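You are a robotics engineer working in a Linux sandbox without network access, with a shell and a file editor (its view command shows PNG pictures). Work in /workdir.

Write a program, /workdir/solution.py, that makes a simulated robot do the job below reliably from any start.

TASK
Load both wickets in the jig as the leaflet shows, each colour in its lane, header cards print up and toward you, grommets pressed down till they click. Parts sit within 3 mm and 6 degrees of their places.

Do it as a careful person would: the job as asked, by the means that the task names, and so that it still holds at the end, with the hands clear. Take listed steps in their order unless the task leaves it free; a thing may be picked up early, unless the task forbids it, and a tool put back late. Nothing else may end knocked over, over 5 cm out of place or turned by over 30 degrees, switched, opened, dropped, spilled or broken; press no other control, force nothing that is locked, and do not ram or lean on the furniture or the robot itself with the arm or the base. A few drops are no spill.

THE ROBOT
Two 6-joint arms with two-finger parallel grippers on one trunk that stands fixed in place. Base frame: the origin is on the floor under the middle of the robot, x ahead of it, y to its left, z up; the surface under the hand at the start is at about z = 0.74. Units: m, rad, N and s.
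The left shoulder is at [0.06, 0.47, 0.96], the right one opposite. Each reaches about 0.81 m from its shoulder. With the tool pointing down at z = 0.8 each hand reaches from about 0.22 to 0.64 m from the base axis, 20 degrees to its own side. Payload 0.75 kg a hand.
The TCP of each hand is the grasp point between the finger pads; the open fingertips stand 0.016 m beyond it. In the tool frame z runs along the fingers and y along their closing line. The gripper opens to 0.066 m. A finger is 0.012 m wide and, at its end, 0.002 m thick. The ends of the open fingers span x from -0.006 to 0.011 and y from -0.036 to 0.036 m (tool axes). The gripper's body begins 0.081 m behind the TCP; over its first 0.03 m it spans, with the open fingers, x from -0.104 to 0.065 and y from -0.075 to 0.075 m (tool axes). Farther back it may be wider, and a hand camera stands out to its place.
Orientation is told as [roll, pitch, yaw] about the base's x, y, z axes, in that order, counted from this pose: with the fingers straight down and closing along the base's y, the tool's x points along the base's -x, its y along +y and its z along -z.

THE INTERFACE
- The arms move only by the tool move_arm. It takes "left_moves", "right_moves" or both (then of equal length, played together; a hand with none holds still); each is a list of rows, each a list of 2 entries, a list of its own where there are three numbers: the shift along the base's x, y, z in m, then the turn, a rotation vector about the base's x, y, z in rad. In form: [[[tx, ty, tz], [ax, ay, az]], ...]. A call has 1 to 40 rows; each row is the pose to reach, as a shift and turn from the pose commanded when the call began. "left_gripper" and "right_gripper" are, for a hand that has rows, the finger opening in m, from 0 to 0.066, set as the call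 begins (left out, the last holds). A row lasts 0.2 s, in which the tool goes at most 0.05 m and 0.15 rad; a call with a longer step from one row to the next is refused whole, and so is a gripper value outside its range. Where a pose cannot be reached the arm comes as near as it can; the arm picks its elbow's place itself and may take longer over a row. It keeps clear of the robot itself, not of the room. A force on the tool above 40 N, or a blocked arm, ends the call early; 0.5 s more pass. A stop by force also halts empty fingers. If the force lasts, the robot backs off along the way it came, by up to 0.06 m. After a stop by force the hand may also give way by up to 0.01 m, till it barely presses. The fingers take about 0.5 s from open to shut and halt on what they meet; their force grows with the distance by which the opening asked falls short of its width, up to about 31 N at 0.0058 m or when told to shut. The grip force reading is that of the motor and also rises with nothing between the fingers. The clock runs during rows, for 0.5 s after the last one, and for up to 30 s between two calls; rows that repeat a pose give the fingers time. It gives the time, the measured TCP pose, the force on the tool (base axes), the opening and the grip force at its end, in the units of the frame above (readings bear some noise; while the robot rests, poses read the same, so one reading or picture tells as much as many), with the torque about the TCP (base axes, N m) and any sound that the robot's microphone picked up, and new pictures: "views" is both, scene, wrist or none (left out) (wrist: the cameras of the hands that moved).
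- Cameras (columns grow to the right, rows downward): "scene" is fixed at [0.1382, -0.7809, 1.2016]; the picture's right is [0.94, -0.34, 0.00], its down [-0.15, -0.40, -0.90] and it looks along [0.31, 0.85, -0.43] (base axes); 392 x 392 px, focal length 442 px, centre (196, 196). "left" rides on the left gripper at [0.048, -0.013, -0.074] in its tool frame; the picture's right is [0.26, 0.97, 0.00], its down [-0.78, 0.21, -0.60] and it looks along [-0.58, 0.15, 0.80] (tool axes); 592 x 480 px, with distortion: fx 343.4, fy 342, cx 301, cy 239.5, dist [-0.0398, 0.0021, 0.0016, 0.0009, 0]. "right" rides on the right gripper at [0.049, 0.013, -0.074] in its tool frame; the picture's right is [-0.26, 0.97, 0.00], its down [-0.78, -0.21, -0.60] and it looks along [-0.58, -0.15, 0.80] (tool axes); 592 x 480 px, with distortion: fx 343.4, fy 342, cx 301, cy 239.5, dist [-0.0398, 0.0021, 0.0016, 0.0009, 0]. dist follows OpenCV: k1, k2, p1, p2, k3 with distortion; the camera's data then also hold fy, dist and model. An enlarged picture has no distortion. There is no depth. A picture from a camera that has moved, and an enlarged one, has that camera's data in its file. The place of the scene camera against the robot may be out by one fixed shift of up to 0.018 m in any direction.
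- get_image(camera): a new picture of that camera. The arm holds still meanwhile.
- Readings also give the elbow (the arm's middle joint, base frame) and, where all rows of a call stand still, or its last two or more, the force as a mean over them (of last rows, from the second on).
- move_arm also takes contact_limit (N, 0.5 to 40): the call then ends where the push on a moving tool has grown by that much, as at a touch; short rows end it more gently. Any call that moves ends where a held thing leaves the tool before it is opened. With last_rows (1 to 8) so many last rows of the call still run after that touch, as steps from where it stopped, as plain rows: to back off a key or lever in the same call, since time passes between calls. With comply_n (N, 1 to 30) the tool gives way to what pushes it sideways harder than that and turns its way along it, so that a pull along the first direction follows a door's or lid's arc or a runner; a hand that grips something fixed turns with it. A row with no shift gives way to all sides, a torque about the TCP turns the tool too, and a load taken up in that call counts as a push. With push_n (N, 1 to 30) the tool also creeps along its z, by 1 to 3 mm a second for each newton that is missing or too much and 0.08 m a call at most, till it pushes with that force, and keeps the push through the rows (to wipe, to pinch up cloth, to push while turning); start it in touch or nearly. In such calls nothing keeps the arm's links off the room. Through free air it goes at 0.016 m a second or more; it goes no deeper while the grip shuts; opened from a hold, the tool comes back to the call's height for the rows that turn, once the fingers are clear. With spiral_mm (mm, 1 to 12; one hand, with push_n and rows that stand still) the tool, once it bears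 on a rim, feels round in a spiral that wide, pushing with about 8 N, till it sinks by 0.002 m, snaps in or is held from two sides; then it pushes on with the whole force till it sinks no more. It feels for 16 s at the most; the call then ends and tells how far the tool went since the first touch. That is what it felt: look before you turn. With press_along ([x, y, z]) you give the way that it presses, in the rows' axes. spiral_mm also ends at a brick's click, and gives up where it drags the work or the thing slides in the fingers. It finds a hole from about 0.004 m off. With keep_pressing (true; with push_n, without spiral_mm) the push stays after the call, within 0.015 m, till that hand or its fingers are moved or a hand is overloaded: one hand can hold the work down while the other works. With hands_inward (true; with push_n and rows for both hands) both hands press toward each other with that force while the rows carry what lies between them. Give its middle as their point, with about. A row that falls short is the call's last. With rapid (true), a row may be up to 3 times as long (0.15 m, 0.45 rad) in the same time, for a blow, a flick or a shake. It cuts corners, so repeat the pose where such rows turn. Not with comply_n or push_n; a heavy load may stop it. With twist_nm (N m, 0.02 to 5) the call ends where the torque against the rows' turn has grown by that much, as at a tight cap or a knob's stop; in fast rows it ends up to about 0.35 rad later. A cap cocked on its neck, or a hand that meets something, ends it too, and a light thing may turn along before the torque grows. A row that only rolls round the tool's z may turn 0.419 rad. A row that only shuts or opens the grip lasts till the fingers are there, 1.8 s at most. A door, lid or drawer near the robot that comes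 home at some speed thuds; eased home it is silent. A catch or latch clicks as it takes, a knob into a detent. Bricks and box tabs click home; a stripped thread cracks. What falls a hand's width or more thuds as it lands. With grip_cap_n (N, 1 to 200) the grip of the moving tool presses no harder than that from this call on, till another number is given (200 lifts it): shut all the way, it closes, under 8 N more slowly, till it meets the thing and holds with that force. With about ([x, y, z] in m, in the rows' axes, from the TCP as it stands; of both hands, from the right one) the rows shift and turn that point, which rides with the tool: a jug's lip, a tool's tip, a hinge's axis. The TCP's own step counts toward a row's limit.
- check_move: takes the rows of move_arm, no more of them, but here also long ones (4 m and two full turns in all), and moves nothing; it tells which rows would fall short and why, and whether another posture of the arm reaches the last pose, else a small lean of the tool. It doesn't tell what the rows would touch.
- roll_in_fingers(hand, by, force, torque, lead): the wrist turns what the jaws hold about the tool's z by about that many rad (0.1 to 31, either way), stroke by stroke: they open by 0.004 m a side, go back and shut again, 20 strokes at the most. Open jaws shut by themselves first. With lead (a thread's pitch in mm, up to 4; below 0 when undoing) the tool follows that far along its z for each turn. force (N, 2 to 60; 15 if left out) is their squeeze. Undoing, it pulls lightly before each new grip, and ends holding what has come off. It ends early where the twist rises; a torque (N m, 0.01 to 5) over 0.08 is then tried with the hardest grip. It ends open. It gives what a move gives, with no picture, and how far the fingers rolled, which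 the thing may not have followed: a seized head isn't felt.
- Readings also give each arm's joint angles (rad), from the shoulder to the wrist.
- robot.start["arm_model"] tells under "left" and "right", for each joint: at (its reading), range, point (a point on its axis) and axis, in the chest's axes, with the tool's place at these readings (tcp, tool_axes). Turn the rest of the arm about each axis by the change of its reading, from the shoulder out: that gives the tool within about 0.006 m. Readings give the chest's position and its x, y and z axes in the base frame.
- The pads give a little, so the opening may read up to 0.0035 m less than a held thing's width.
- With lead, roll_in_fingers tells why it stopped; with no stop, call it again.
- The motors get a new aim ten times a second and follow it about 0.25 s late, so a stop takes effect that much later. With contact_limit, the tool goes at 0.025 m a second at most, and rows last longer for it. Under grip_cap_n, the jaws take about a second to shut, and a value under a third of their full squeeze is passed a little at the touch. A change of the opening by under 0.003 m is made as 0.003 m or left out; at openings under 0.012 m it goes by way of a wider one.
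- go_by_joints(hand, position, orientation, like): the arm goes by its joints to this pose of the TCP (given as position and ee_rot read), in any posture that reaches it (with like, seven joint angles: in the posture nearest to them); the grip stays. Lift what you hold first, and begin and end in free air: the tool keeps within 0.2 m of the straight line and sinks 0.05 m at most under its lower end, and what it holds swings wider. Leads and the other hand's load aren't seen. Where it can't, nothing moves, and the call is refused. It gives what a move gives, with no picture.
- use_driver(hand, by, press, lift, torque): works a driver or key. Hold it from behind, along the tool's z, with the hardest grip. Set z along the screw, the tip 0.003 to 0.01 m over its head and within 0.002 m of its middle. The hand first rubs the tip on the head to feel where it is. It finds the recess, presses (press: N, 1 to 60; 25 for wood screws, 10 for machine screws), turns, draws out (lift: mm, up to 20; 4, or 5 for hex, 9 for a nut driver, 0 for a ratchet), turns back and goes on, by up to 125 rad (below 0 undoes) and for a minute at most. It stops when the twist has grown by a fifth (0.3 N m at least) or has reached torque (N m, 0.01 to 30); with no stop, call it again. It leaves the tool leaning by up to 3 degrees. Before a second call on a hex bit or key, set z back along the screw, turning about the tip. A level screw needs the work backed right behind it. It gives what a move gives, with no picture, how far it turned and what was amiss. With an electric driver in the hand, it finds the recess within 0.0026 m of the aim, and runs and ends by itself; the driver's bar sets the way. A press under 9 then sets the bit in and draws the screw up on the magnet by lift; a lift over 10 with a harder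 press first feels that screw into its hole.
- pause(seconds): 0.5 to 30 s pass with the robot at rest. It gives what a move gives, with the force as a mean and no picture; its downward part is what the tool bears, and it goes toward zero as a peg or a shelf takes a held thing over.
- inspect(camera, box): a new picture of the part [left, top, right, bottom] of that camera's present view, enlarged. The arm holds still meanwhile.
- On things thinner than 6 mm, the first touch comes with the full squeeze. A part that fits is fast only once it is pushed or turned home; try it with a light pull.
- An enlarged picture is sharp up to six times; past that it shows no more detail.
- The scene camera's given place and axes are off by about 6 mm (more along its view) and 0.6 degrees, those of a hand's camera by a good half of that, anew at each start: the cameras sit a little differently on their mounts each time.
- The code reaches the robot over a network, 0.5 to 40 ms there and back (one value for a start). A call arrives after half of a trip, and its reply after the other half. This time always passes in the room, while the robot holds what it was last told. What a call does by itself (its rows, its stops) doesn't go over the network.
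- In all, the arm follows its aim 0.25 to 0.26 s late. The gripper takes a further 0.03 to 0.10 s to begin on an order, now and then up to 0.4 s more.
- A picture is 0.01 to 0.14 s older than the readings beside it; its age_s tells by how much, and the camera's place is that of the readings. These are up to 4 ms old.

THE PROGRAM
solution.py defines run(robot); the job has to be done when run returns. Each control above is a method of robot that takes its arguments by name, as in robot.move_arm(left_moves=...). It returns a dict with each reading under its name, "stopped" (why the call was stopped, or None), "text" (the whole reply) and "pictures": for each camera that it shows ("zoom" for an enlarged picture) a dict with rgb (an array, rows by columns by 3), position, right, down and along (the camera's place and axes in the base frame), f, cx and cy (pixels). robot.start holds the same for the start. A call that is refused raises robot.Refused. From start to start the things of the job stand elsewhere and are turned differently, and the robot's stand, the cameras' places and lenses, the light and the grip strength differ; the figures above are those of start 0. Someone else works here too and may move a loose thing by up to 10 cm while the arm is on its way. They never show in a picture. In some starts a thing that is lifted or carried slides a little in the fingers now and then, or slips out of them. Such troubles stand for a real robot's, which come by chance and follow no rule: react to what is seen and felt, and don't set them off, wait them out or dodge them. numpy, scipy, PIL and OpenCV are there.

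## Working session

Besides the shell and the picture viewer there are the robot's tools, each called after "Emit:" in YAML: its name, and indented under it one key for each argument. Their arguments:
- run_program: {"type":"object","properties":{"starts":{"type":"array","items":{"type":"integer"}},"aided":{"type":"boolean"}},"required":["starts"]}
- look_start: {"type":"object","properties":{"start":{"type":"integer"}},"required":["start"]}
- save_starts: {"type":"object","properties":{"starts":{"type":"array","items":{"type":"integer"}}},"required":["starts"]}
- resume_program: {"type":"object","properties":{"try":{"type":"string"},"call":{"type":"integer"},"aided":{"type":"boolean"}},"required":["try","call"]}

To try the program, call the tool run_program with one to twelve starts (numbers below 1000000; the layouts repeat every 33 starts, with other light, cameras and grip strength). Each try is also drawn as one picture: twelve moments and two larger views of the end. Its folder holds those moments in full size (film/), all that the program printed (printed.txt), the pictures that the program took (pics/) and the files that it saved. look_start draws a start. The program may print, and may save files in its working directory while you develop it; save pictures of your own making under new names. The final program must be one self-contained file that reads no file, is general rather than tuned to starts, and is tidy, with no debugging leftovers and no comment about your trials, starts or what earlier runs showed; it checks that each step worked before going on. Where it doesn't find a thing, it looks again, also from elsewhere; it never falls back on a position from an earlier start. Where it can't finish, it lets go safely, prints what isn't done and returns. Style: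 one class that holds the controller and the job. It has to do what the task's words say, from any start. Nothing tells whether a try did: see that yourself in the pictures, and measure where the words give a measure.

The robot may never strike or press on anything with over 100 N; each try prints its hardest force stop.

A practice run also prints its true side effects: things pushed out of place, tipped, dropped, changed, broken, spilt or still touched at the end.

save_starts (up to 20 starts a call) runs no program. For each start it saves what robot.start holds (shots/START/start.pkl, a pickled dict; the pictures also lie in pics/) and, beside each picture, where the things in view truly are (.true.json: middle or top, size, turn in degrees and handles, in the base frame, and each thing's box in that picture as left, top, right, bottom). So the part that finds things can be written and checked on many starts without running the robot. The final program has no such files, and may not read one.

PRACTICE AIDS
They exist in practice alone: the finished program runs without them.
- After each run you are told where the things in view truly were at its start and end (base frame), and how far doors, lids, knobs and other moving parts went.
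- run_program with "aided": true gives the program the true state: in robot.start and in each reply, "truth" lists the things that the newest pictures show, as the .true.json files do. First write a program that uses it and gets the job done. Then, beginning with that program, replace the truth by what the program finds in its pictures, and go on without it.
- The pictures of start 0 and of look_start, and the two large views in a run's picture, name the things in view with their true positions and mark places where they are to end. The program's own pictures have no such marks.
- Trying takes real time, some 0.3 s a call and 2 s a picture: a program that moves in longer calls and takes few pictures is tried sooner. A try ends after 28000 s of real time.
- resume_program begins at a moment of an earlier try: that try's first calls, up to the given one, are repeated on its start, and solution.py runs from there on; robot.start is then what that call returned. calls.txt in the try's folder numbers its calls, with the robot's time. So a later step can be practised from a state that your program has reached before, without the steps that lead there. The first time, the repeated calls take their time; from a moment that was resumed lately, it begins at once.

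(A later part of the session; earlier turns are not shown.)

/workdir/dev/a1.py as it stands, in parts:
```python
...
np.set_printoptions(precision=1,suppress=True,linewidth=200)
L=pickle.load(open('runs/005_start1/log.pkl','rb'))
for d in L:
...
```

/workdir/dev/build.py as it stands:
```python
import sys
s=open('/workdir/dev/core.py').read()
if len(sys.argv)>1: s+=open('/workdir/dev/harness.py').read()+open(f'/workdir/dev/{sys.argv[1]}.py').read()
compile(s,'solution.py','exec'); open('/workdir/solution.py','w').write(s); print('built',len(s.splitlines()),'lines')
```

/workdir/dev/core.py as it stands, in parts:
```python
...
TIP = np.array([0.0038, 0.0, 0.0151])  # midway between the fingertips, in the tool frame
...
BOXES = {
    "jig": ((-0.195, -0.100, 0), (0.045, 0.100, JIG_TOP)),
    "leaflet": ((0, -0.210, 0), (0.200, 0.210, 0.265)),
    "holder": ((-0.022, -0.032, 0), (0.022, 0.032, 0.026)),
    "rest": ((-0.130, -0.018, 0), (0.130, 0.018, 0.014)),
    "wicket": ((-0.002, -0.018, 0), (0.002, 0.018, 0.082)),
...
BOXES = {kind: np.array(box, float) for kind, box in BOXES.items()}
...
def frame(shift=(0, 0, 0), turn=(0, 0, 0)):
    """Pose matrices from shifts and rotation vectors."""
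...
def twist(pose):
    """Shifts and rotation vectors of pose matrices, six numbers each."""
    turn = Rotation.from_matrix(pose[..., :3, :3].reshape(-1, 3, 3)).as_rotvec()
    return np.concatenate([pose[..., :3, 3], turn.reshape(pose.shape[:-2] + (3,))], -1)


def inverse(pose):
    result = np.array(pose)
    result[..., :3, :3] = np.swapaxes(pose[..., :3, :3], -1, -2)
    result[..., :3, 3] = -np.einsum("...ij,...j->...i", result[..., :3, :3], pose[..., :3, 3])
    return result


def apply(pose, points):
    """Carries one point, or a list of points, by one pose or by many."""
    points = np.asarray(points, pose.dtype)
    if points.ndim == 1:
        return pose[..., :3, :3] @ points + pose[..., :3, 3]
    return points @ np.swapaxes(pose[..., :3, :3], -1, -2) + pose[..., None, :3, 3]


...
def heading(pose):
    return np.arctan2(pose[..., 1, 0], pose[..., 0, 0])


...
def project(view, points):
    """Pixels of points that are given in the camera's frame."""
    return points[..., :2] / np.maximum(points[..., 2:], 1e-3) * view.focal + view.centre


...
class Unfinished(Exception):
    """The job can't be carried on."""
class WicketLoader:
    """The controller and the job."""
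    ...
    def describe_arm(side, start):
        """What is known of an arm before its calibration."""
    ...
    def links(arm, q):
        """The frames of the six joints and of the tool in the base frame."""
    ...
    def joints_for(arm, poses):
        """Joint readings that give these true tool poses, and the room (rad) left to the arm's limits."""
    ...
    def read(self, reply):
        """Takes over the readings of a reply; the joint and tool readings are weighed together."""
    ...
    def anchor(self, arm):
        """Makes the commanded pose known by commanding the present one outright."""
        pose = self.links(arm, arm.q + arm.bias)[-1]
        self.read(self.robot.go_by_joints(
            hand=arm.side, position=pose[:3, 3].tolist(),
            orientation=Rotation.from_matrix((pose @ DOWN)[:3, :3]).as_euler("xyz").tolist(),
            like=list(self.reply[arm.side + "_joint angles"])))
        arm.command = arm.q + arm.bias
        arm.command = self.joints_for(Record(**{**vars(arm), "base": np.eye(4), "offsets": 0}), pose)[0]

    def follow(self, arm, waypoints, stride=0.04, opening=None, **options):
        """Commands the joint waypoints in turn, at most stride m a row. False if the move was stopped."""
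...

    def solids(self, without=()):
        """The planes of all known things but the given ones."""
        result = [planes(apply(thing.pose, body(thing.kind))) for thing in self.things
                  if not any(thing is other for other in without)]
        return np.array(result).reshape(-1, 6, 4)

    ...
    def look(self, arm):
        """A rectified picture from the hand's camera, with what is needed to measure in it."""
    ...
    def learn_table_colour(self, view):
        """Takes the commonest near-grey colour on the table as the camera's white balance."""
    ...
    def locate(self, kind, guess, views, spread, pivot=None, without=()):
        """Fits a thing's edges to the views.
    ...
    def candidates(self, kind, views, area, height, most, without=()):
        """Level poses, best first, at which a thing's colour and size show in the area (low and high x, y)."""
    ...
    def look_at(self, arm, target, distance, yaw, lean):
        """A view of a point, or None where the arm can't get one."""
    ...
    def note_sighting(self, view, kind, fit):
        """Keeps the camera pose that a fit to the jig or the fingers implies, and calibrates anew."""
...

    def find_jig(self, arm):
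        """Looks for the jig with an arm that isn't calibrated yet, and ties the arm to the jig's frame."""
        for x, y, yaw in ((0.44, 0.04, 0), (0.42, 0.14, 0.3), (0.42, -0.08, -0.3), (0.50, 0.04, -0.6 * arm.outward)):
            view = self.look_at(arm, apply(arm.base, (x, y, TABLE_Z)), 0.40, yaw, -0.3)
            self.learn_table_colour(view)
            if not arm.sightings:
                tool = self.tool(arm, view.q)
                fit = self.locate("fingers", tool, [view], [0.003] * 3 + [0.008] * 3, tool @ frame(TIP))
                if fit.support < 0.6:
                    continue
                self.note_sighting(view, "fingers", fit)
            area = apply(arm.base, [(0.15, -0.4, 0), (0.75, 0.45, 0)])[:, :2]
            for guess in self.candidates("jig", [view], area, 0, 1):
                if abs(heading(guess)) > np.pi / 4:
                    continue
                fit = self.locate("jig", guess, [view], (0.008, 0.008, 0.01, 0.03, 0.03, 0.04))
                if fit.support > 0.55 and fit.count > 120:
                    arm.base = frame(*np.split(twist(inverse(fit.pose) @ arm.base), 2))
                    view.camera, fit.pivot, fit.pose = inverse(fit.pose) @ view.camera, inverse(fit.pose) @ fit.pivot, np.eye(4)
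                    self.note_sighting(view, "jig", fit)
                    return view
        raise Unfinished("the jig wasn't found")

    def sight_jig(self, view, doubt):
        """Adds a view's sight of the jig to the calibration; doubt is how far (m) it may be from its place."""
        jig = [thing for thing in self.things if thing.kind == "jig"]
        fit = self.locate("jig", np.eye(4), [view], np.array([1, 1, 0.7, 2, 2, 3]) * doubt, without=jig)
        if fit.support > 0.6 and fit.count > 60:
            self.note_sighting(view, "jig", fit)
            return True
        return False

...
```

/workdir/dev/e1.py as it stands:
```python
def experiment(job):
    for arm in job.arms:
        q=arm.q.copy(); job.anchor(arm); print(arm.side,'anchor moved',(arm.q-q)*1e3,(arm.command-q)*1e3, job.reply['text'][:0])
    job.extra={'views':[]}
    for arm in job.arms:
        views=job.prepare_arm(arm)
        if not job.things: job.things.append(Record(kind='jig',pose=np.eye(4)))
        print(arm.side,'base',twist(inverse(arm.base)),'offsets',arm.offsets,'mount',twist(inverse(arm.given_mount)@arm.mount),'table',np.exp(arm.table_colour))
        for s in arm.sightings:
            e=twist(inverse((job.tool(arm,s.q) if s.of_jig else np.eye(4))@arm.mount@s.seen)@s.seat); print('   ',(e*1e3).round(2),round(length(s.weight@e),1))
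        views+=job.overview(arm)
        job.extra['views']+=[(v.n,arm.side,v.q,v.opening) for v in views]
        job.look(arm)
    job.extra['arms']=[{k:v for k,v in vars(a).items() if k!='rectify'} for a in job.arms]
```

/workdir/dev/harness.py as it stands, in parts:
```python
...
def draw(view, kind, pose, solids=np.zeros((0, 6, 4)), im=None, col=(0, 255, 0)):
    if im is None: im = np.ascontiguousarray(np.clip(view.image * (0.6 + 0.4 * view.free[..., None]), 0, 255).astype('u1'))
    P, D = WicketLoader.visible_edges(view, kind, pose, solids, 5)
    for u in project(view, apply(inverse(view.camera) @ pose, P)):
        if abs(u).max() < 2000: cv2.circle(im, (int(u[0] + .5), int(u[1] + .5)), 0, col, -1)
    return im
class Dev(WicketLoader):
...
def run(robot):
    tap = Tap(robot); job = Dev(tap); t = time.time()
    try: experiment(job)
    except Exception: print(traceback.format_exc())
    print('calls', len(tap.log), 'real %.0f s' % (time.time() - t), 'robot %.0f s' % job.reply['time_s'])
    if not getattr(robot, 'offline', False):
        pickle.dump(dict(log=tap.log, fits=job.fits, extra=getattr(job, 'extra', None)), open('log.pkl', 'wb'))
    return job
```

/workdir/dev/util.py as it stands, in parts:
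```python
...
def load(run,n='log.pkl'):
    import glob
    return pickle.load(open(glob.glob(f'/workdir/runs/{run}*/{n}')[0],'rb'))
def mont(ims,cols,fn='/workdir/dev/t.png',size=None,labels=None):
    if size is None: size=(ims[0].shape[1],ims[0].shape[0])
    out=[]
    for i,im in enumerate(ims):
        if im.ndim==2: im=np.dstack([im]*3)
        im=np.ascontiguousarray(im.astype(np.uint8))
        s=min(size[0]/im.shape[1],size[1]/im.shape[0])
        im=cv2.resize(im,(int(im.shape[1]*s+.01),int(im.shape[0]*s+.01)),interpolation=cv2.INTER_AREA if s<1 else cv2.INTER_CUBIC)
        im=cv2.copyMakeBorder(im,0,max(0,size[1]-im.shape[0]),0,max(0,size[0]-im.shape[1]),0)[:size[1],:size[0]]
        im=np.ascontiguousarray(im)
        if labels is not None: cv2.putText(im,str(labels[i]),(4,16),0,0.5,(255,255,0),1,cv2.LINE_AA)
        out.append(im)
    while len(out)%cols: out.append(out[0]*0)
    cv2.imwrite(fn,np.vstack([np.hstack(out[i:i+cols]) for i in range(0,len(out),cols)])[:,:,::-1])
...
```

Emit:
run_program:
  starts: [3]
  aided: true

```text
start 3: the program crashed; ended at 7 s after 5 calls; force stops 0; side effects: none; picture: runs/011_start3/film.png
truly, at the start (base frame, m): wire wicket middle [0.503, 0.382, 0.786], turned -121.0 degrees; backing card middle [0.33, 0.531, 0.756], turned -76.0 degrees; blue bag wad middle [0.356, 0.308, 0.747], turned -91.0 degrees; blue bag wad middle [0.349, 0.386, 0.747], turned -87.0 degrees; header card middle [0.477, 0.567, 0.756], turned -76.0 degrees; wire wicket middle [0.553, -0.007, 0.786], turned -79.0 degrees; backing card middle [0.418, -0.251, 0.756], turned -72.0 degrees; pink bag wad middle [0.31, -0.008, 0.747], turned -88.0 degrees; pink bag wad middle [0.369, -0.105, 0.747], turned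 -85.0 degrees; header card middle [0.563, -0.204, 0.756], turned -72.0 degrees; rubber grommet middle [0.585, 0.22, 0.746], turned 131.0 degrees; rubber grommet middle [0.571, 0.334, 0.746], turned 93.0 degrees; rubber grommet middle [0.256, 0.056, 0.746], turned 33.0 degrees; rubber grommet middle [0.577, 0.079, 0.746], turned 29.0 degrees; wire holder middle [0.503, 0.382, 0.753], turned -121.0 degrees; wire holder middle [0.553, -0.007, 0.753], turned -79.0 degrees
truly, at the end (base frame, m): wire wicket middle [0.503, 0.382, 0.786], turned -121.0 degrees; backing card middle [0.33, 0.531, 0.756], turned -76.0 degrees; blue bag wad middle [0.356, 0.308, 0.747], turned -91.0 degrees; blue bag wad middle [0.349, 0.386, 0.747], turned -87.0 degrees; header card middle [0.477, 0.567, 0.756], turned -76.0 degrees; wire wicket middle [0.553, -0.007, 0.786], turned -79.0 degrees; backing card middle [0.418, -0.251, 0.756], turned -72.0 degrees; pink bag wad middle [0.31, -0.008, 0.747], turned -88.0 degrees; pink bag wad middle [0.369, -0.105, 0.747], turned -85.0 degrees; header card middle [0.563, -0.204, 0.756], turned -72.0 degrees; rubber grommet middle [0.256, 0.056, 0.746], turned 33.0 degrees; rubber grommet middle [0.577, 0.079, 0.746], turned 29.0 degrees; wire holder middle [0.553, -0.007, 0.753], turned -79.0 degrees; card rest middle [0.463, -0.237, 0.747], turned -72.0 degrees
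left anchor moved [0.3837 4.009  0.0231 0.1017 0.1519 0.2092] [ 0.  0. -0.  0.  0. -0.] 
right anchor moved [ 0.3276  5.2745  1.8192 -0.7609  0.3475  0.0622] [ 0.  0. -0. -0.  0.  0.] 
Traceback (most recent call last):
  File "solution.py", line 795, in run
    try: experiment(job)
         ~~~~~~~~~~^^^^^
  File "solution.py", line 806, in experiment
    views=job.prepare_arm(arm)
  File "solution.py", line 729, in prepare_arm
    views, sighted = [self.find_jig(arm)], 1
                      ~~~~~~~~~~~~~^^^^^
  File "solution.py", line 698, in find_jig
    view = self.look_at(arm, apply(arm.base, (x, y, TABLE_Z)), 0.40, yaw, -0.3)
  File "solution.py", line 658, in look_at
    return self.look(arm)
           ~~~~~~~~~^^^^^
  File "solution.py", line 784, in look
    v = super().look(arm); v.n = s.n(); return v
  File "solution.py", line 435, in look
    picture = self.read(self.robot.get_image(camera=arm.side))["pictures"][arm.side]
              ~~~~~~~~~^^^^^^^^^^^^^^^^^^^^^^^^^^^^^^^^^^^^^^^
  File "solution.py", line 305, in read
    q = np.array(reply[arm.side + "_joint angles"])[arm.joints] * arm.signs
                 ~~~~~^^^^^^^^^^^^^^^^^^^^^^^^^^^^
KeyError: 'left_joint angles'

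Traceback (most recent call last):
  File "solution.py", line 797, in run
    print('calls', len(tap.log), 'real %.0f s' % (time.time() - t), 'robot %.0f s' % job.reply['time_s'])
                                                                                     ~~~~~~~~~^^^^^^^^^^
KeyError: 'time_s'
```

```bash
cd /workdir; python - <<'E'
s=open('dev/core.py').read()
s=s.replace('''        picture = self.read(self.robot.get_image(camera=arm.side))["pictures"][arm.side]
''','''        self.follow(arm, [arm.command], views="wrist")
        picture = self.reply["pictures"][arm.side]
''')
s=s.replace('''        arm.command = arm.q + arm.bias
        arm.command = self.joints_for(Record(**{**vars(arm), "base": np.eye(4), "offsets": 0}), pose)[0]
''','')
s=s.replace('''        pose = self.links(arm, arm.q + arm.bias)[-1]
        self.read(self.robot.go_by''','''        arm.command = arm.q + arm.bias
        pose = self.links(arm, arm.command)[-1]
        self.read(self.robot.go_by''')
open('dev/core.py','w').write(s)
E
python dev/build.py e1
```

```text
built 814 lines
```

Emit:
run_program:
  starts: [3]
  aided: true

```text
start 3: the program ran to its end; ended at 70 s after 46 calls; force stops 0; side effects: none; picture: runs/012_start3/film.png
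truly, at the start (base frame, m): wire wicket middle [0.503, 0.382, 0.786], turned -121.0 degrees; backing card middle [0.33, 0.531, 0.756], turned -76.0 degrees; blue bag wad middle [0.356, 0.308, 0.747], turned -91.0 degrees; blue bag wad middle [0.349, 0.386, 0.747], turned -87.0 degrees; header card middle [0.477, 0.567, 0.756], turned -76.0 degrees; wire wicket middle [0.553, -0.007, 0.786], turned -79.0 degrees; backing card middle [0.418, -0.251, 0.756], turned -72.0 degrees; pink bag wad middle [0.31, -0.008, 0.747], turned -88.0 degrees; pink bag wad middle [0.369, -0.105, 0.747], turned -85.0 degrees; header card middle [0.563, -0.204, 0.756], turned -72.0 degrees; rubber grommet middle [0.585, 0.22, 0.746], turned 131.0 degrees; rubber grommet middle [0.571, 0.334, 0.746], turned 93.0 degrees; rubber grommet middle [0.256, 0.056, 0.746], turned 33.0 degrees; rubber grommet middle [0.577, 0.079, 0.746], turned 29.0 degrees; wire holder middle [0.503, 0.382, 0.753], turned -121.0 degrees; wire holder middle [0.553, -0.007, 0.753], turned -79.0 degrees
truly, at the end (base frame, m): wire wicket middle [0.503, 0.382, 0.786], turned -121.0 degrees; backing card middle [0.33, 0.531, 0.756], turned -76.0 degrees; blue bag wad middle [0.356, 0.308, 0.747], turned -91.0 degrees; blue bag wad middle [0.349, 0.386, 0.747], turned -87.0 degrees; header card middle [0.477, 0.567, 0.756], turned -76.0 degrees; wire wicket middle [0.553, -0.007, 0.786], turned -79.0 degrees; backing card middle [0.418, -0.251, 0.756], turned -72.0 degrees; pink bag wad middle [0.31, -0.008, 0.747], turned -88.0 degrees; pink bag wad middle [0.369, -0.105, 0.747], turned -85.0 degrees; header card middle [0.563, -0.204, 0.756], turned -72.0 degrees; rubber grommet middle [0.585, 0.22,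 0.746], turned 131.0 degrees; rubber grommet middle [0.571, 0.334, 0.746], turned 93.0 degrees; rubber grommet middle [0.256, 0.056, 0.746], turned 33.0 degrees; rubber grommet middle [0.577, 0.079, 0.746], turned 29.0 degrees; card rest middle [0.375, 0.542, 0.747], turned -76.0 degrees; wire holder middle [0.553, -0.007, 0.753], turned -79.0 degrees
left anchor moved [0.3837 4.009  0.0231 0.1017 0.1519 0.2092] [0. 0. 0. 0. 0. 0.] 
right anchor moved [ 0.3276  5.2745  1.8192 -0.7609  0.3475  0.0622] [0. 0. 0. 0. 0. 0.] 
  [5] fit#0 fingers v1 sup 0.99 n 169 col 0.00 d [ 3.4  0.  -0.1] [ 0.4  0.2 -0.1] (0.1s)
  [7] fit#1 jig v1 sup 1.00 n 258 col 0.94 d [2.4 0.  4.4] [ 2.6 -0.2 -1.9] (0.1s)
  [9] fit#2 jig v1 sup 1.00 n 223 col 0.94 d [ 2.  -0.3  0.6] [ 0.1 -0.1  0.1] (0.1s)
  [11] fit#3 jig v1 sup 0.96 n 268 col 0.96 d [0.3 0.4 0.2] [ 0.  -0.2  0.1] (0.1s)
  [13] fit#4 jig v1 sup 0.85 n 205 col 0.92 d [-0.8  0.5 -0.5] [ 0.1  0.1 -0. ] (0.1s)
  [15] fit#5 jig v1 sup 1.00 n 177 col 0.96 d [-0.3 -0.7  0.4] [-0.1 -0.  -0.1] (0.1s)
  [17] fit#6 jig v1 sup 1.00 n 211 col 0.94 d [ 0.6 -0.3 -0.1] [-0.1  0.  -0.1] (0.1s)
  [19] fit#7 jig v1 sup 1.00 n 208 col 0.97 d [-0.1  0.3 -0.1] [ 0.   0.  -0.1] (0.1s)
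  [22] fit#8 jig v1 sup 1.00 n 192 col 0.96 d [-0.2  0.5  0. ] [ 0.1 -0.2 -0. ] (0.1s)
  [24] fit#9 jig v1 sup 1.00 n 182 col 0.94 d [-0.  -0.1  0.4] [-0.1 -0.   0. ] (0.1s)
left base [ 0.4833  0.1453  0.7407  0.0012 -0.0002 -0.0104] offsets [-0.      0.0046 -0.0072 -0.0261 -0.0225  0.015 ] mount [-0.0008  0.0022  0.0023 -0.0054 -0.      0.0045] table [119.2855 126.5461 114.4482]
    [ 0.31 -0.08 -0.22 -3.61  1.52 -1.61] 2.6
    [ 0.05 -0.46  0.43 -0.87  2.87 -0.24] 1.8
    [-0.03  0.25 -0.01 -0.62  0.48 -0.56] 1.1
    [-0.11  0.1   0.01  0.41  1.13 -1.  ] 1.3
    [ 0.21  0.03 -0.01 -0.82  0.28 -0.02] 0.6
    [ 0.44  0.18 -0.1   1.06  1.37  1.24] 1.7
    [-0.29  0.16  0.12  0.48 -0.79  0.78] 1.6
    [ 0.   -0.1   0.03 -0.21 -1.13  0.97] 1.1
    [ 0.21 -0.32  0.22 -1.15  2.22  0.17] 2.0
    [ 0.06  0.01 -0.23  0.74  0.8   0.01] 1.2
  [40] fit#10 fingers v1 sup 0.96 n 166 col 0.00 d [-3.3 -0.3  3.5] [ 0.5 -0.  -0.1] (0.0s)
  [44] fit#11 jig v1 sup 0.97 n 104 col 1.00 d [4.9 5.4 2.6] [ 0.7  0.8 -3.6] (0.1s)
Traceback (most recent call last):
  File "solution.py", line 795, in run
    try: experiment(job)
         ~~~~~~~~~~^^^^^
  File "solution.py", line 806, in experiment
    views=job.prepare_arm(arm)
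  File "solution.py", line 729, in prepare_arm
    views, sighted = [self.find_jig(arm)], 1
                      ~~~~~~~~~~~~~^^^^^
  File "solution.py", line 716, in find_jig
    raise Unfinished("the jig wasn't found")
<run_path>.Unfinished: the jig wasn't found

calls 47 real 31 s robot 70 s
```

```bash
cd /workdir; python - <<'E'
s=open('dev/core.py').read()
a=s.index('    def find_jig(self, arm):'); b=s.index('    def sight_jig(')
s=s[:a]+'''    def find_jig(self, arm):
        """Looks for the jig with an arm that isn't calibrated yet, and ties the arm to the jig's frame."""
        known = self.of_kind("jig")
        middle = np.array((-0.07, 0, 0) if known else (0.44, 0.04, 0))
        for x, y, yaw in ((0, 0, 0), (0, 0.1, 0.3), (0, -0.12, -0.3), (0.06, 0, -0.6 * arm.outward)):
            view = self.look_at(arm, middle + (x, y, 0), 0.40, yaw, -0.3)
            if view is None:
                continue
            self.learn_table_colour(view)
            if not arm.sightings:
                tool = self.tool(arm, view.q)
                fit = self.locate("fingers", tool, [view], [0.003] * 3 + [0.008] * 3, tool @ frame(TIP))
                if fit.support < 0.6:
                    continue
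                self.note_sighting(view, "fingers", fit)
            area = [middle[:2] - 0.35, middle[:2] + 0.35]
            for guess in [np.eye(4)] if known else self.candidates("jig", [view], area, 0, 1):
                fit = self.locate("jig", guess, [view], (0.012, 0.012, 0.012, 0.03, 0.03, 0.05), without=known)
                if fit.support > 0.7 and fit.count > 80 and abs(heading(fit.pose)) < 0.6:
                    change = inverse(fit.pose)
                    arm.base, view.camera = change @ arm.base, change @ view.camera
                    fit.pivot, fit.pose = change @ fit.pivot, np.eye(4)
                    self.note_sighting(view, "jig", fit)
                    if not known:
                        self.things.append(Record(kind="jig", pose=np.eye(4)))
                        for other in self.arms:
                            other.base = arm.base
                    return view
        raise Unfinished("the jig wasn't found")

'''+s[b:]
s=s.replace('''        jig = [thing for thing in self.things if thing.kind == "jig"]
        fit = self.locate("jig", np.eye(4), [view], np.array([1, 1, 0.7, 2, 2, 3]) * doubt, without=jig)
''','''        spread = np.array([1, 1, 0.7, 2, 2, 3]) * doubt
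        fit = self.locate("jig", np.eye(4), [view], spread, without=self.of_kind("jig"))
''')
s=s.replace('''    def solids(self, without=()):''','''    def of_kind(self, *kinds):
        return [thing for thing in self.things if thing.kind in kinds]

    def solids(self, without=()):''')
open('dev/core.py','w').write(s)
s=open('dev/e1.py').read()
s=s.replace("        if not job.things: job.things.append(Record(kind='jig',pose=np.eye(4)))\n","")
s=s.replace("def experiment(job):","def experiment(job):\n    job.verbose=False")
s=s.replace("q=arm.q.copy(); job.anchor(arm); print(arm.side,'anchor moved',(arm.q-q)*1e3,(arm.command-q)*1e3, job.reply['text'][:0])","job.anchor(arm)")
s=s[:s.index("        print(arm.side,'base'")]+'''        E=np.array([twist(inverse((job.tool(arm,s.q) if s.of_jig else np.eye(4))@arm.mount@s.seen)@s.seat) for s in arm.sightings])*1e3
        print(arm.side,len(E),'jig',twist(inverse(arm.base))[[0,1,2,5]],'finger',E[0].round(1),'rms',np.sqrt((E[1:]**2).mean(0)).round(2),'minsup %.2f'%min(f['support'] for f in job.fits))
'''+s[s.index("        views+=job.overview"):].replace("        job.look(arm)\n","")
open('dev/e1.py','w').write(s)
E
python dev/build.py e1
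```

```text
built 822 lines
```

Emit:
run_program:
  starts: [3,4,16]
  aided: true

```text
start 3: the program ran to its end; ended at 119 s after 72 calls; force stops 0; side effects: none; picture: runs/013_start3/film.png
truly, at the start (base frame, m): wire wicket middle [0.503, 0.382, 0.786], turned -121.0 degrees; backing card middle [0.33, 0.531, 0.756], turned -76.0 degrees; blue bag wad middle [0.356, 0.308, 0.747], turned -91.0 degrees; blue bag wad middle [0.349, 0.386, 0.747], turned -87.0 degrees; header card middle [0.477, 0.567, 0.756], turned -76.0 degrees; wire wicket middle [0.553, -0.007, 0.786], turned -79.0 degrees; backing card middle [0.418, -0.251, 0.756], turned -72.0 degrees; pink bag wad middle [0.31, -0.008, 0.747], turned -88.0 degrees; pink bag wad middle [0.369, -0.105, 0.747], turned -85.0 degrees; header card middle [0.563, -0.204, 0.756], turned -72.0 degrees; rubber grommet middle [0.585, 0.22, 0.746], turned 131.0 degrees; rubber grommet middle [0.571, 0.334, 0.746], turned 93.0 degrees; rubber grommet middle [0.256, 0.056, 0.746], turned 33.0 degrees; rubber grommet middle [0.577, 0.079, 0.746], turned 29.0 degrees; wire holder middle [0.503, 0.382, 0.753], turned -121.0 degrees; wire holder middle [0.553, -0.007, 0.753], turned -79.0 degrees
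truly, at the end (base frame, m): wire wicket middle [0.503, 0.382, 0.786], turned -121.0 degrees; backing card middle [0.33, 0.531, 0.756], turned -76.0 degrees; blue bag wad middle [0.356, 0.308, 0.747], turned -91.0 degrees; blue bag wad middle [0.349, 0.386, 0.747], turned -87.0 degrees; header card middle [0.477, 0.567, 0.756], turned -76.0 degrees; backing card middle [0.418, -0.251, 0.756], turned -72.0 degrees; pink bag wad middle [0.31, -0.008, 0.747], turned -88.0 degrees; pink bag wad middle [0.369, -0.105, 0.747], turned -85.0 degrees; header card middle [0.563, -0.204, 0.756], turned -72.0 degrees; rubber grommet middle [0.571, 0.334, 0.746], turned 93.0 degrees; card rest middle [0.375, 0.542, 0.747], turned -76.0 degrees; card rest middle [0.463, -0.237, 0.747], turned -72.0 degrees; wire holder middle [0.503, 0.382, 0.753], turned -121.0 degrees
left 10 jig [ 0.4831  0.1453  0.7408 -0.0109] finger [ 0.3 -0.1 -0.2 -3.5  1.6 -1.6] rms [0.22 0.18 0.11 0.76 1.22 0.63] minsup 0.62
right 10 jig [0.4821 0.1477 0.7405 0.0018] finger [ 0.1  0.1 -0.1  2.1  0.5  1.3] rms [ 3.49  0.61  1.68 11.82  9.54  4.02] minsup 0.62
calls 73 real 50 s robot 119 s

start 4: the program ran to its end; ended at 107 s after 68 calls; force stops 0; side effects: none; picture: runs/013_start4/film.png
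truly, at the start (base frame, m): wire wicket middle [0.469, 0.063, 0.786], turned -101.0 degrees; backing card middle [0.348, 0.245, 0.756], turned -90.0 degrees; blue bag wad middle [0.307, 0.074, 0.747], turned -85.0 degrees; blue bag wad middle [0.342, 0.17, 0.747], turned -88.0 degrees; header card middle [0.5, 0.245, 0.756], turned -90.0 degrees; wire wicket middle [0.454, -0.239, 0.786], turned -83.0 degrees; backing card middle [0.323, -0.445, 0.756], turned -77.0 degrees; pink bag wad middle [0.309, -0.29, 0.747], turned -68.0 degrees; pink bag wad middle [0.596, -0.491, 0.747], turned 17.0 degrees; header card middle [0.471, -0.411, 0.756], turned -77.0 degrees; rubber grommet middle [0.529, 0.152, 0.746], turned -70.0 degrees; rubber grommet middle [0.517, -0.318, 0.746], turned 35.0 degrees; wire holder middle [0.469, 0.063, 0.753], turned -101.0 degrees; wire holder middle [0.454, -0.239, 0.753], turned -83.0 degrees; card rest middle [0.369, -0.435, 0.747], turned -77.0 degrees; card rest middle [0.395, 0.245, 0.747], turned -90.0 degrees
truly, at the end (base frame, m): backing card middle [0.348, 0.245, 0.756], turned -90.0 degrees; blue bag wad middle [0.307, 0.074, 0.747], turned -85.0 degrees; blue bag wad middle [0.342, 0.17, 0.747], turned -88.0 degrees; header card middle [0.5, 0.245, 0.756], turned -90.0 degrees; wire wicket middle [0.454, -0.239, 0.786], turned -83.0 degrees; backing card middle [0.323, -0.445, 0.756], turned -77.0 degrees; pink bag wad middle [0.309, -0.29, 0.747], turned -68.0 degrees; pink bag wad middle [0.596, -0.491, 0.747], turned 17.0 degrees; header card middle [0.471, -0.411, 0.756], turned -77.0 degrees; rubber grommet middle [0.475, 0.182, 0.746], turned 178.0 degrees; rubber grommet middle [0.517, -0.318, 0.746],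 turned 35.0 degrees; card rest middle [0.369, -0.435, 0.747], turned -77.0 degrees; wire holder middle [0.454, -0.239, 0.753], turned -83.0 degrees; folded teal t-shirt middle [0.347, 0.76, 0.771], turned -89.0 degrees; folded teal t-shirt middle [0.35, 0.764, 0.75], turned -91.0 degrees; card rest middle [0.395, 0.245, 0.747], turned -90.0 degrees
left 10 jig [ 0.4722 -0.1063  0.7396 -0.0119] finger [ 0.1  0.  -0.  -4.3  0.8 -2. ] rms [ 0.27  0.62  0.47 26.83  3.62  0.77] minsup 0.85
right 10 jig [ 0.4793 -0.0961  0.741   0.0063] finger [ 0.3  0.1 -0.2  3.3  0.8  1.9] rms [0.27 0.14 0.72 1.   6.32 0.44] minsup 0.85
calls 69 real 45 s robot 107 s

start 16: the program ran to its end; ended at 114 s after 70 calls; force stops 0; side effects: none; picture: runs/013_start16/film.png
truly, at the start (base frame, m): wire wicket middle [0.484, 0.156, 0.786], turned -61.0 degrees; backing card middle [0.524, 0.347, 0.756], turned -92.0 degrees; blue bag wad middle [0.371, 0.202, 0.747], turned -12.0 degrees; blue bag wad middle [0.549, 0.459, 0.747], turned 102.0 degrees; header card middle [0.676, 0.342, 0.756], turned -92.0 degrees; wire wicket middle [0.634, -0.117, 0.786], turned -115.0 degrees; backing card middle [0.386, -0.351, 0.756], turned -88.0 degrees; pink bag wad middle [0.35, -0.169, 0.747], turned -99.0 degrees; pink bag wad middle [0.399, -0.268, 0.747], turned -92.0 degrees; header card middle [0.538, -0.346, 0.756], turned -88.0 degrees; rubber grommet middle [0.626, -0.022, 0.746], turned 160.0 degrees; rubber grommet middle [0.645, 0.118, 0.746], turned -171.0 degrees; rubber grommet middle [0.6, -0.295, 0.746], turned -13.0 degrees; rubber grommet middle [0.431, -0.435, 0.746], turned -143.0 degrees; wire holder middle [0.484, 0.156, 0.753], turned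 -61.0 degrees; card rest middle [0.433, -0.349, 0.747], turned -88.0 degrees
truly, at the end (base frame, m): backing card middle [0.524, 0.347, 0.756], turned -92.0 degrees; blue bag wad middle [0.371, 0.202, 0.747], turned -12.0 degrees; blue bag wad middle [0.549, 0.459, 0.747], turned 102.0 degrees; header card middle [0.676, 0.342, 0.756], turned -92.0 degrees; wire wicket middle [0.634, -0.117, 0.786], turned -115.0 degrees; backing card middle [0.386, -0.351, 0.756], turned -88.0 degrees; pink bag wad middle [0.35, -0.169, 0.747], turned -99.0 degrees; pink bag wad middle [0.399, -0.268, 0.747], turned -92.0 degrees; header card middle [0.538, -0.346, 0.756], turned -88.0 degrees; rubber grommet middle [0.6, -0.295, 0.746], turned -13.0 degrees; rubber grommet middle [0.431, -0.435, 0.746], turned -143.0 degrees; card rest middle [0.433, -0.349, 0.747], turned -88.0 degrees; wire holder middle [0.634, -0.117, 0.753], turned -115.0 degrees; folded teal t-shirt middle [0.397, 0.86, 0.771], turned -89.0 degrees; folded teal t-shirt middle [0.4, 0.864, 0.75], turned -91.0 degrees; card rest middle [0.571, 0.346, 0.747], turned -92.0 degrees
left 10 jig [ 0.5243 -0.0046  0.7403 -0.0102] finger [ 0.3 -0.2 -0.1 -4.1  0.4 -2.7] rms [0.27 0.13 0.2  0.72 1.49 0.63] minsup 0.86
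right 10 jig [ 0.5319 -0.0083  0.7409 -0.0087] finger [ 0.3  0.3 -0.2  3.5  0.4  2. ] rms [0.31 0.13 0.37 1.54 3.26 1.28] minsup 0.86
calls 71 real 47 s robot 114 s
```

```bash
cd /workdir; ls runs/013_start3/pics | head -12; cat > dev/replay.py <<'E'
import pickle, glob, sys, cv2, numpy as np
sys.path.insert(0,'/workdir/dev')
from util import mont
def rundir(run): return glob.glob(f'/workdir/runs/{run}')[0]
def loadlog(run): return pickle.load(open(rundir(run)+'/log.pkl','rb'))
def picture(run,n,cam):
    return cv2.imread(f'{rundir(run)}/pics/{n:03d}_{cam}.png')[:,:,::-1].copy()
def reply(run,log,n):
    r=dict(log[n][2]); r['pictures']={k:dict(p,rgb=picture(run,n,k)) for k,p in r.get('pictures',{}).items()}; return r
class End(BaseException): pass
class Fake:
    offline=True
    class Refused(Exception): pass
    def __init__(s,run,stop=None):
        s.run=run; s.log=loadlog(run)['log']; s.i=0; s.start=reply(run,s.log,0); s.stop=stop or len(s.log)-1
    def __getattr__(s,name):
        def g(**k):
            s.i+=1
            if s.i>s.stop or s.log[s.i][0]!=name: raise End(f'end at {s.i} {name}')
            if 'refused' in s.log[s.i][2]: raise s.Refused(s.log[s.i][2]['refused'])
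            return reply(s.run,s.log,s.i)
        return g
def module(exp=None,src=None):
    import types
    m=types.ModuleType('sol')
    s=open(src).read() if src else open('/workdir/dev/core.py').read()+open('/workdir/dev/harness.py').read()+(open(f'/workdir/dev/{exp}.py').read() if exp else '')
    open('/tmp/sol.py','w').write(s)
    exec(compile(s,'/tmp/sol.py','exec'),m.__dict__); return m
def showfits(m,run,idx,cols=3,size=None,crop=None,fn='/workdir/dev/t.png',guess=False):
    D=loadlog(run); st=reply(run,D['log'],0); arms={s:m.WicketLoader.describe_arm(s,st) for s in m.SIDES}; ims=[];lab=[]
    for i in idx:
        f=D['fits'][i]
        for n,side,cam,focal,centre in f['views'][-2:]:
            im=cv2.remap(picture(run,n,side),*arms[side].rectify,cv2.INTER_CUBIC); v=m.Record(camera=cam,focal=focal,centre=centre)
            z=1
            if crop:
                c=m.project(v,m.apply(m.inverse(cam)@f['pose'],crop[1] if len(crop)>1 else m.BOXES[f['kind']].mean(0))); z=400/crop[0]
                M=np.array([[z,0,200-z*c[0]],[0,z,200-z*c[1]]]); im=cv2.warpAffine(im,M,(400,400),flags=cv2.INTER_CUBIC); v.focal=focal*z; v.centre=centre*z+M[:,2]
            if guess: m.draw(v,f['kind'],f['guess'],im=im,col=(255,255,0))
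            ims.append(m.draw(v,f['kind'],f['pose'],im=im)); lab.append('#%d [%d] %s %.2f'%(i,n,f['kind'],f['support']))
    mont(ims,cols,fn=fn,size=size,labels=lab)
E
cat > dev/t1.py <<'E'
from replay import *
import time
m=module('e1')
m.Dev.verbose=property(lambda s:True,lambda s,v:None)
t=time.time(); job=m.run(Fake('013_start3')); print(time.time()-t)
showfits(m,'013_start3',range(11,20),cols=3,size=(500,405))
E
cd dev; python t1.py | cut -c1-150 | tail -16
```

```text
000_left.json
000_left.png
000_right.json
000_right.png
000_scene.json
000_scene.png
006_left.json
006_left.png
008_left.json
008_left.png
011_left.json
011_left.pngTraceback (most recent call last):
  File "/workdir/dev/t1.py", line 5, in <module>
    t=time.time(); job=m.run(Fake('013_start3')); print(time.time()-t)
                             ~~~~^^^^^^^^^^^^^^
  File "/workdir/dev/replay.py", line 15, in __init__
    s.run=run; s.log=loadlog(run)['log']; s.i=0; s.start=reply(run,s.log,0); s.stop=stop or len(s.log)-1
                     ~~~~~~~^^^^^
  File "/workdir/dev/replay.py", line 5, in loadlog
    def loadlog(run): return pickle.load(open(rundir(run)+'/log.pkl','rb'))
                                         ~~~~^^^^^^^^^^^^^^^^^^^^^^^^^^^^^
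FileNotFoundError: [Errno 2] No such file or directory: '/workdir/runs/013_start3/log.pkl'
```

```bash
cd /workdir; ls runs/013_start3 runs/012_start3; ls runs/013_start3/pics | tr '\n' ' '; cat runs/013_start3/calls.txt | head -12; ls -la; cat runs/013_start3/printed.txt | tail -5; ls -la runs/010_start0
```

```text
runs/012_start3:
calls.txt
film
film.png
pics
printed.txt
solution.py

runs/013_start3:
calls.txt
film
film.png
pics
printed.txt
solution.py
000_left.json 000_left.png 000_right.json 000_right.png 000_scene.json 000_scene.png 006_left.json 006_left.png 008_left.json 008_left.png 011_left.json 011_left.png 014_left.json 014_left.png 016_left.json 016_left.png 019_left.json 019_left.png 021_left.json 021_left.png 024_left.json 024_left.png 028_left.json 028_left.png 030_left.json 030_left.png 033_left.json 033_left.png 035_left.json 035_left.png 037_left.json 037_left.png 040_left.json 040_left.png 042_left.json 042_left.png 045_left.json 045_left.png 049_right.json 049_right.png 051_right.json 051_right.png 053_right.json 053_right.png 056_right.json 056_right.png 058_right.json 058_right.png 063_right.json 063_right.png 068_right.json 068_right.png 070_right.json 070_right.png 076_right.json 076_right.png 078_right.json 078_right.png 081_right.json 081_right.png 083_right.json 083_right.png 086_right.json 086_right.png 088_right.json 088_right.png 090_right.json 090_right.png 1 0.8 s go_by_joints
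2 1.5 s go_by_joints
3 5.2 s move_arm
4 7.2 s move_arm
5 7.9 s move_arm
6 10.0 s move_arm
7 10.7 s move_arm
8 13.2 s move_arm
9 13.9 s move_arm
10 15.9 s move_arm
11 16.7 s move_arm
12 19.1 s move_arm
total 80
drwxr-xr-x  7 agent agent  4096 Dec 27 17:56 .
drwxr-xr-x 22 root  root   4096 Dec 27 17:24 ..
drwxr-xr-x  2 agent agent  4096 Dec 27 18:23 dev
drwxr-xr-x  2 agent agent  4096 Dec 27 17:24 pics
drwxr-xr-x 18 agent agent  4096 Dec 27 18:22 runs
drwxr-xr-x 35 agent agent  4096 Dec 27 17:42 shots
-rw-r--r--  1 agent agent 45242 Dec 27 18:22 solution.py
drwxr-xr-x  3 agent agent  4096 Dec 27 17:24 start0
left 10 jig [ 0.4831  0.1453  0.7408 -0.0109] finger [ 0.3 -0.1 -0.2 -3.5  1.6 -1.6] rms [0.22 0.18 0.11 0.76 1.22 0.63] minsup 0.62
right 10 jig [0.4821 0.1477 0.7405 0.0018] finger [ 0.1  0.1 -0.1  2.1  0.5  1.3] rms [ 3.49  0.61  1.68 11.82  9.54  4.02] minsup 0.62
calls 73 real 50 s robot 119 s
total 3764
drwxr-xr-x  4 agent agent    4096 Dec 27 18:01 .
drwxr-xr-x 18 agent agent    4096 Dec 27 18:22 ..
-rw-r--r--  1 agent agent    2813 Jan  1  1970 calls.txt
drwxr-xr-x  2 agent agent    4096 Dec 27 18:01 film
-rw-r--r--  1 agent agent 1049635 Jan  1  1970 film.png
-rw-r--r--  1 agent agent 2765019 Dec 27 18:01 log.pkl
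drwxr-xr-x  2 agent agent   12288 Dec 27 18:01 pics
-rw-r--r--  1 agent agent       0 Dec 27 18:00 printed.txt
-rw-r--r--  1 agent agent    3527 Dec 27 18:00 solution.py
```

```bash
cd /workdir; python - <<'E'
s=open('dev/harness.py').read()
s=s.replace("if not getattr(robot, 'offline', False):","if type(robot).__name__ != 'Fake':")
open('dev/harness.py','w').write(s)
s=open('dev/replay.py').read()
s=s.replace('''def loadlog(run): return pickle.load(open(rundir(run)+'/log.pkl','rb'))
def picture(run,n,cam):
    return cv2.imread(f'{rundir(run)}/pics/{n:03d}_{cam}.png')[:,:,::-1].copy()''','''import functools, os
@functools.cache
def loadlog(run): return pickle.load(open(rundir(run)+'/log.pkl','rb'))
@functools.cache
def names(run):
    files=sorted({int(os.path.basename(f).split('_')[0]) for f in glob.glob(rundir(run)+'/pics/*.png')})
    ns=[i for i,l in enumerate(loadlog(run)['log']) if l[2].get('pictures')]
    assert len(ns)==len(files),(len(ns),len(files))
    return dict(zip(ns,files))
def picture(run,n,cam):
    return cv2.imread(f'{rundir(run)}/pics/{names(run)[n]:03d}_{cam}.png')[:,:,::-1].copy()''')
open('dev/replay.py','w').write(s)
E
python dev/build.py e1
```

```text
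built 822 lines
```

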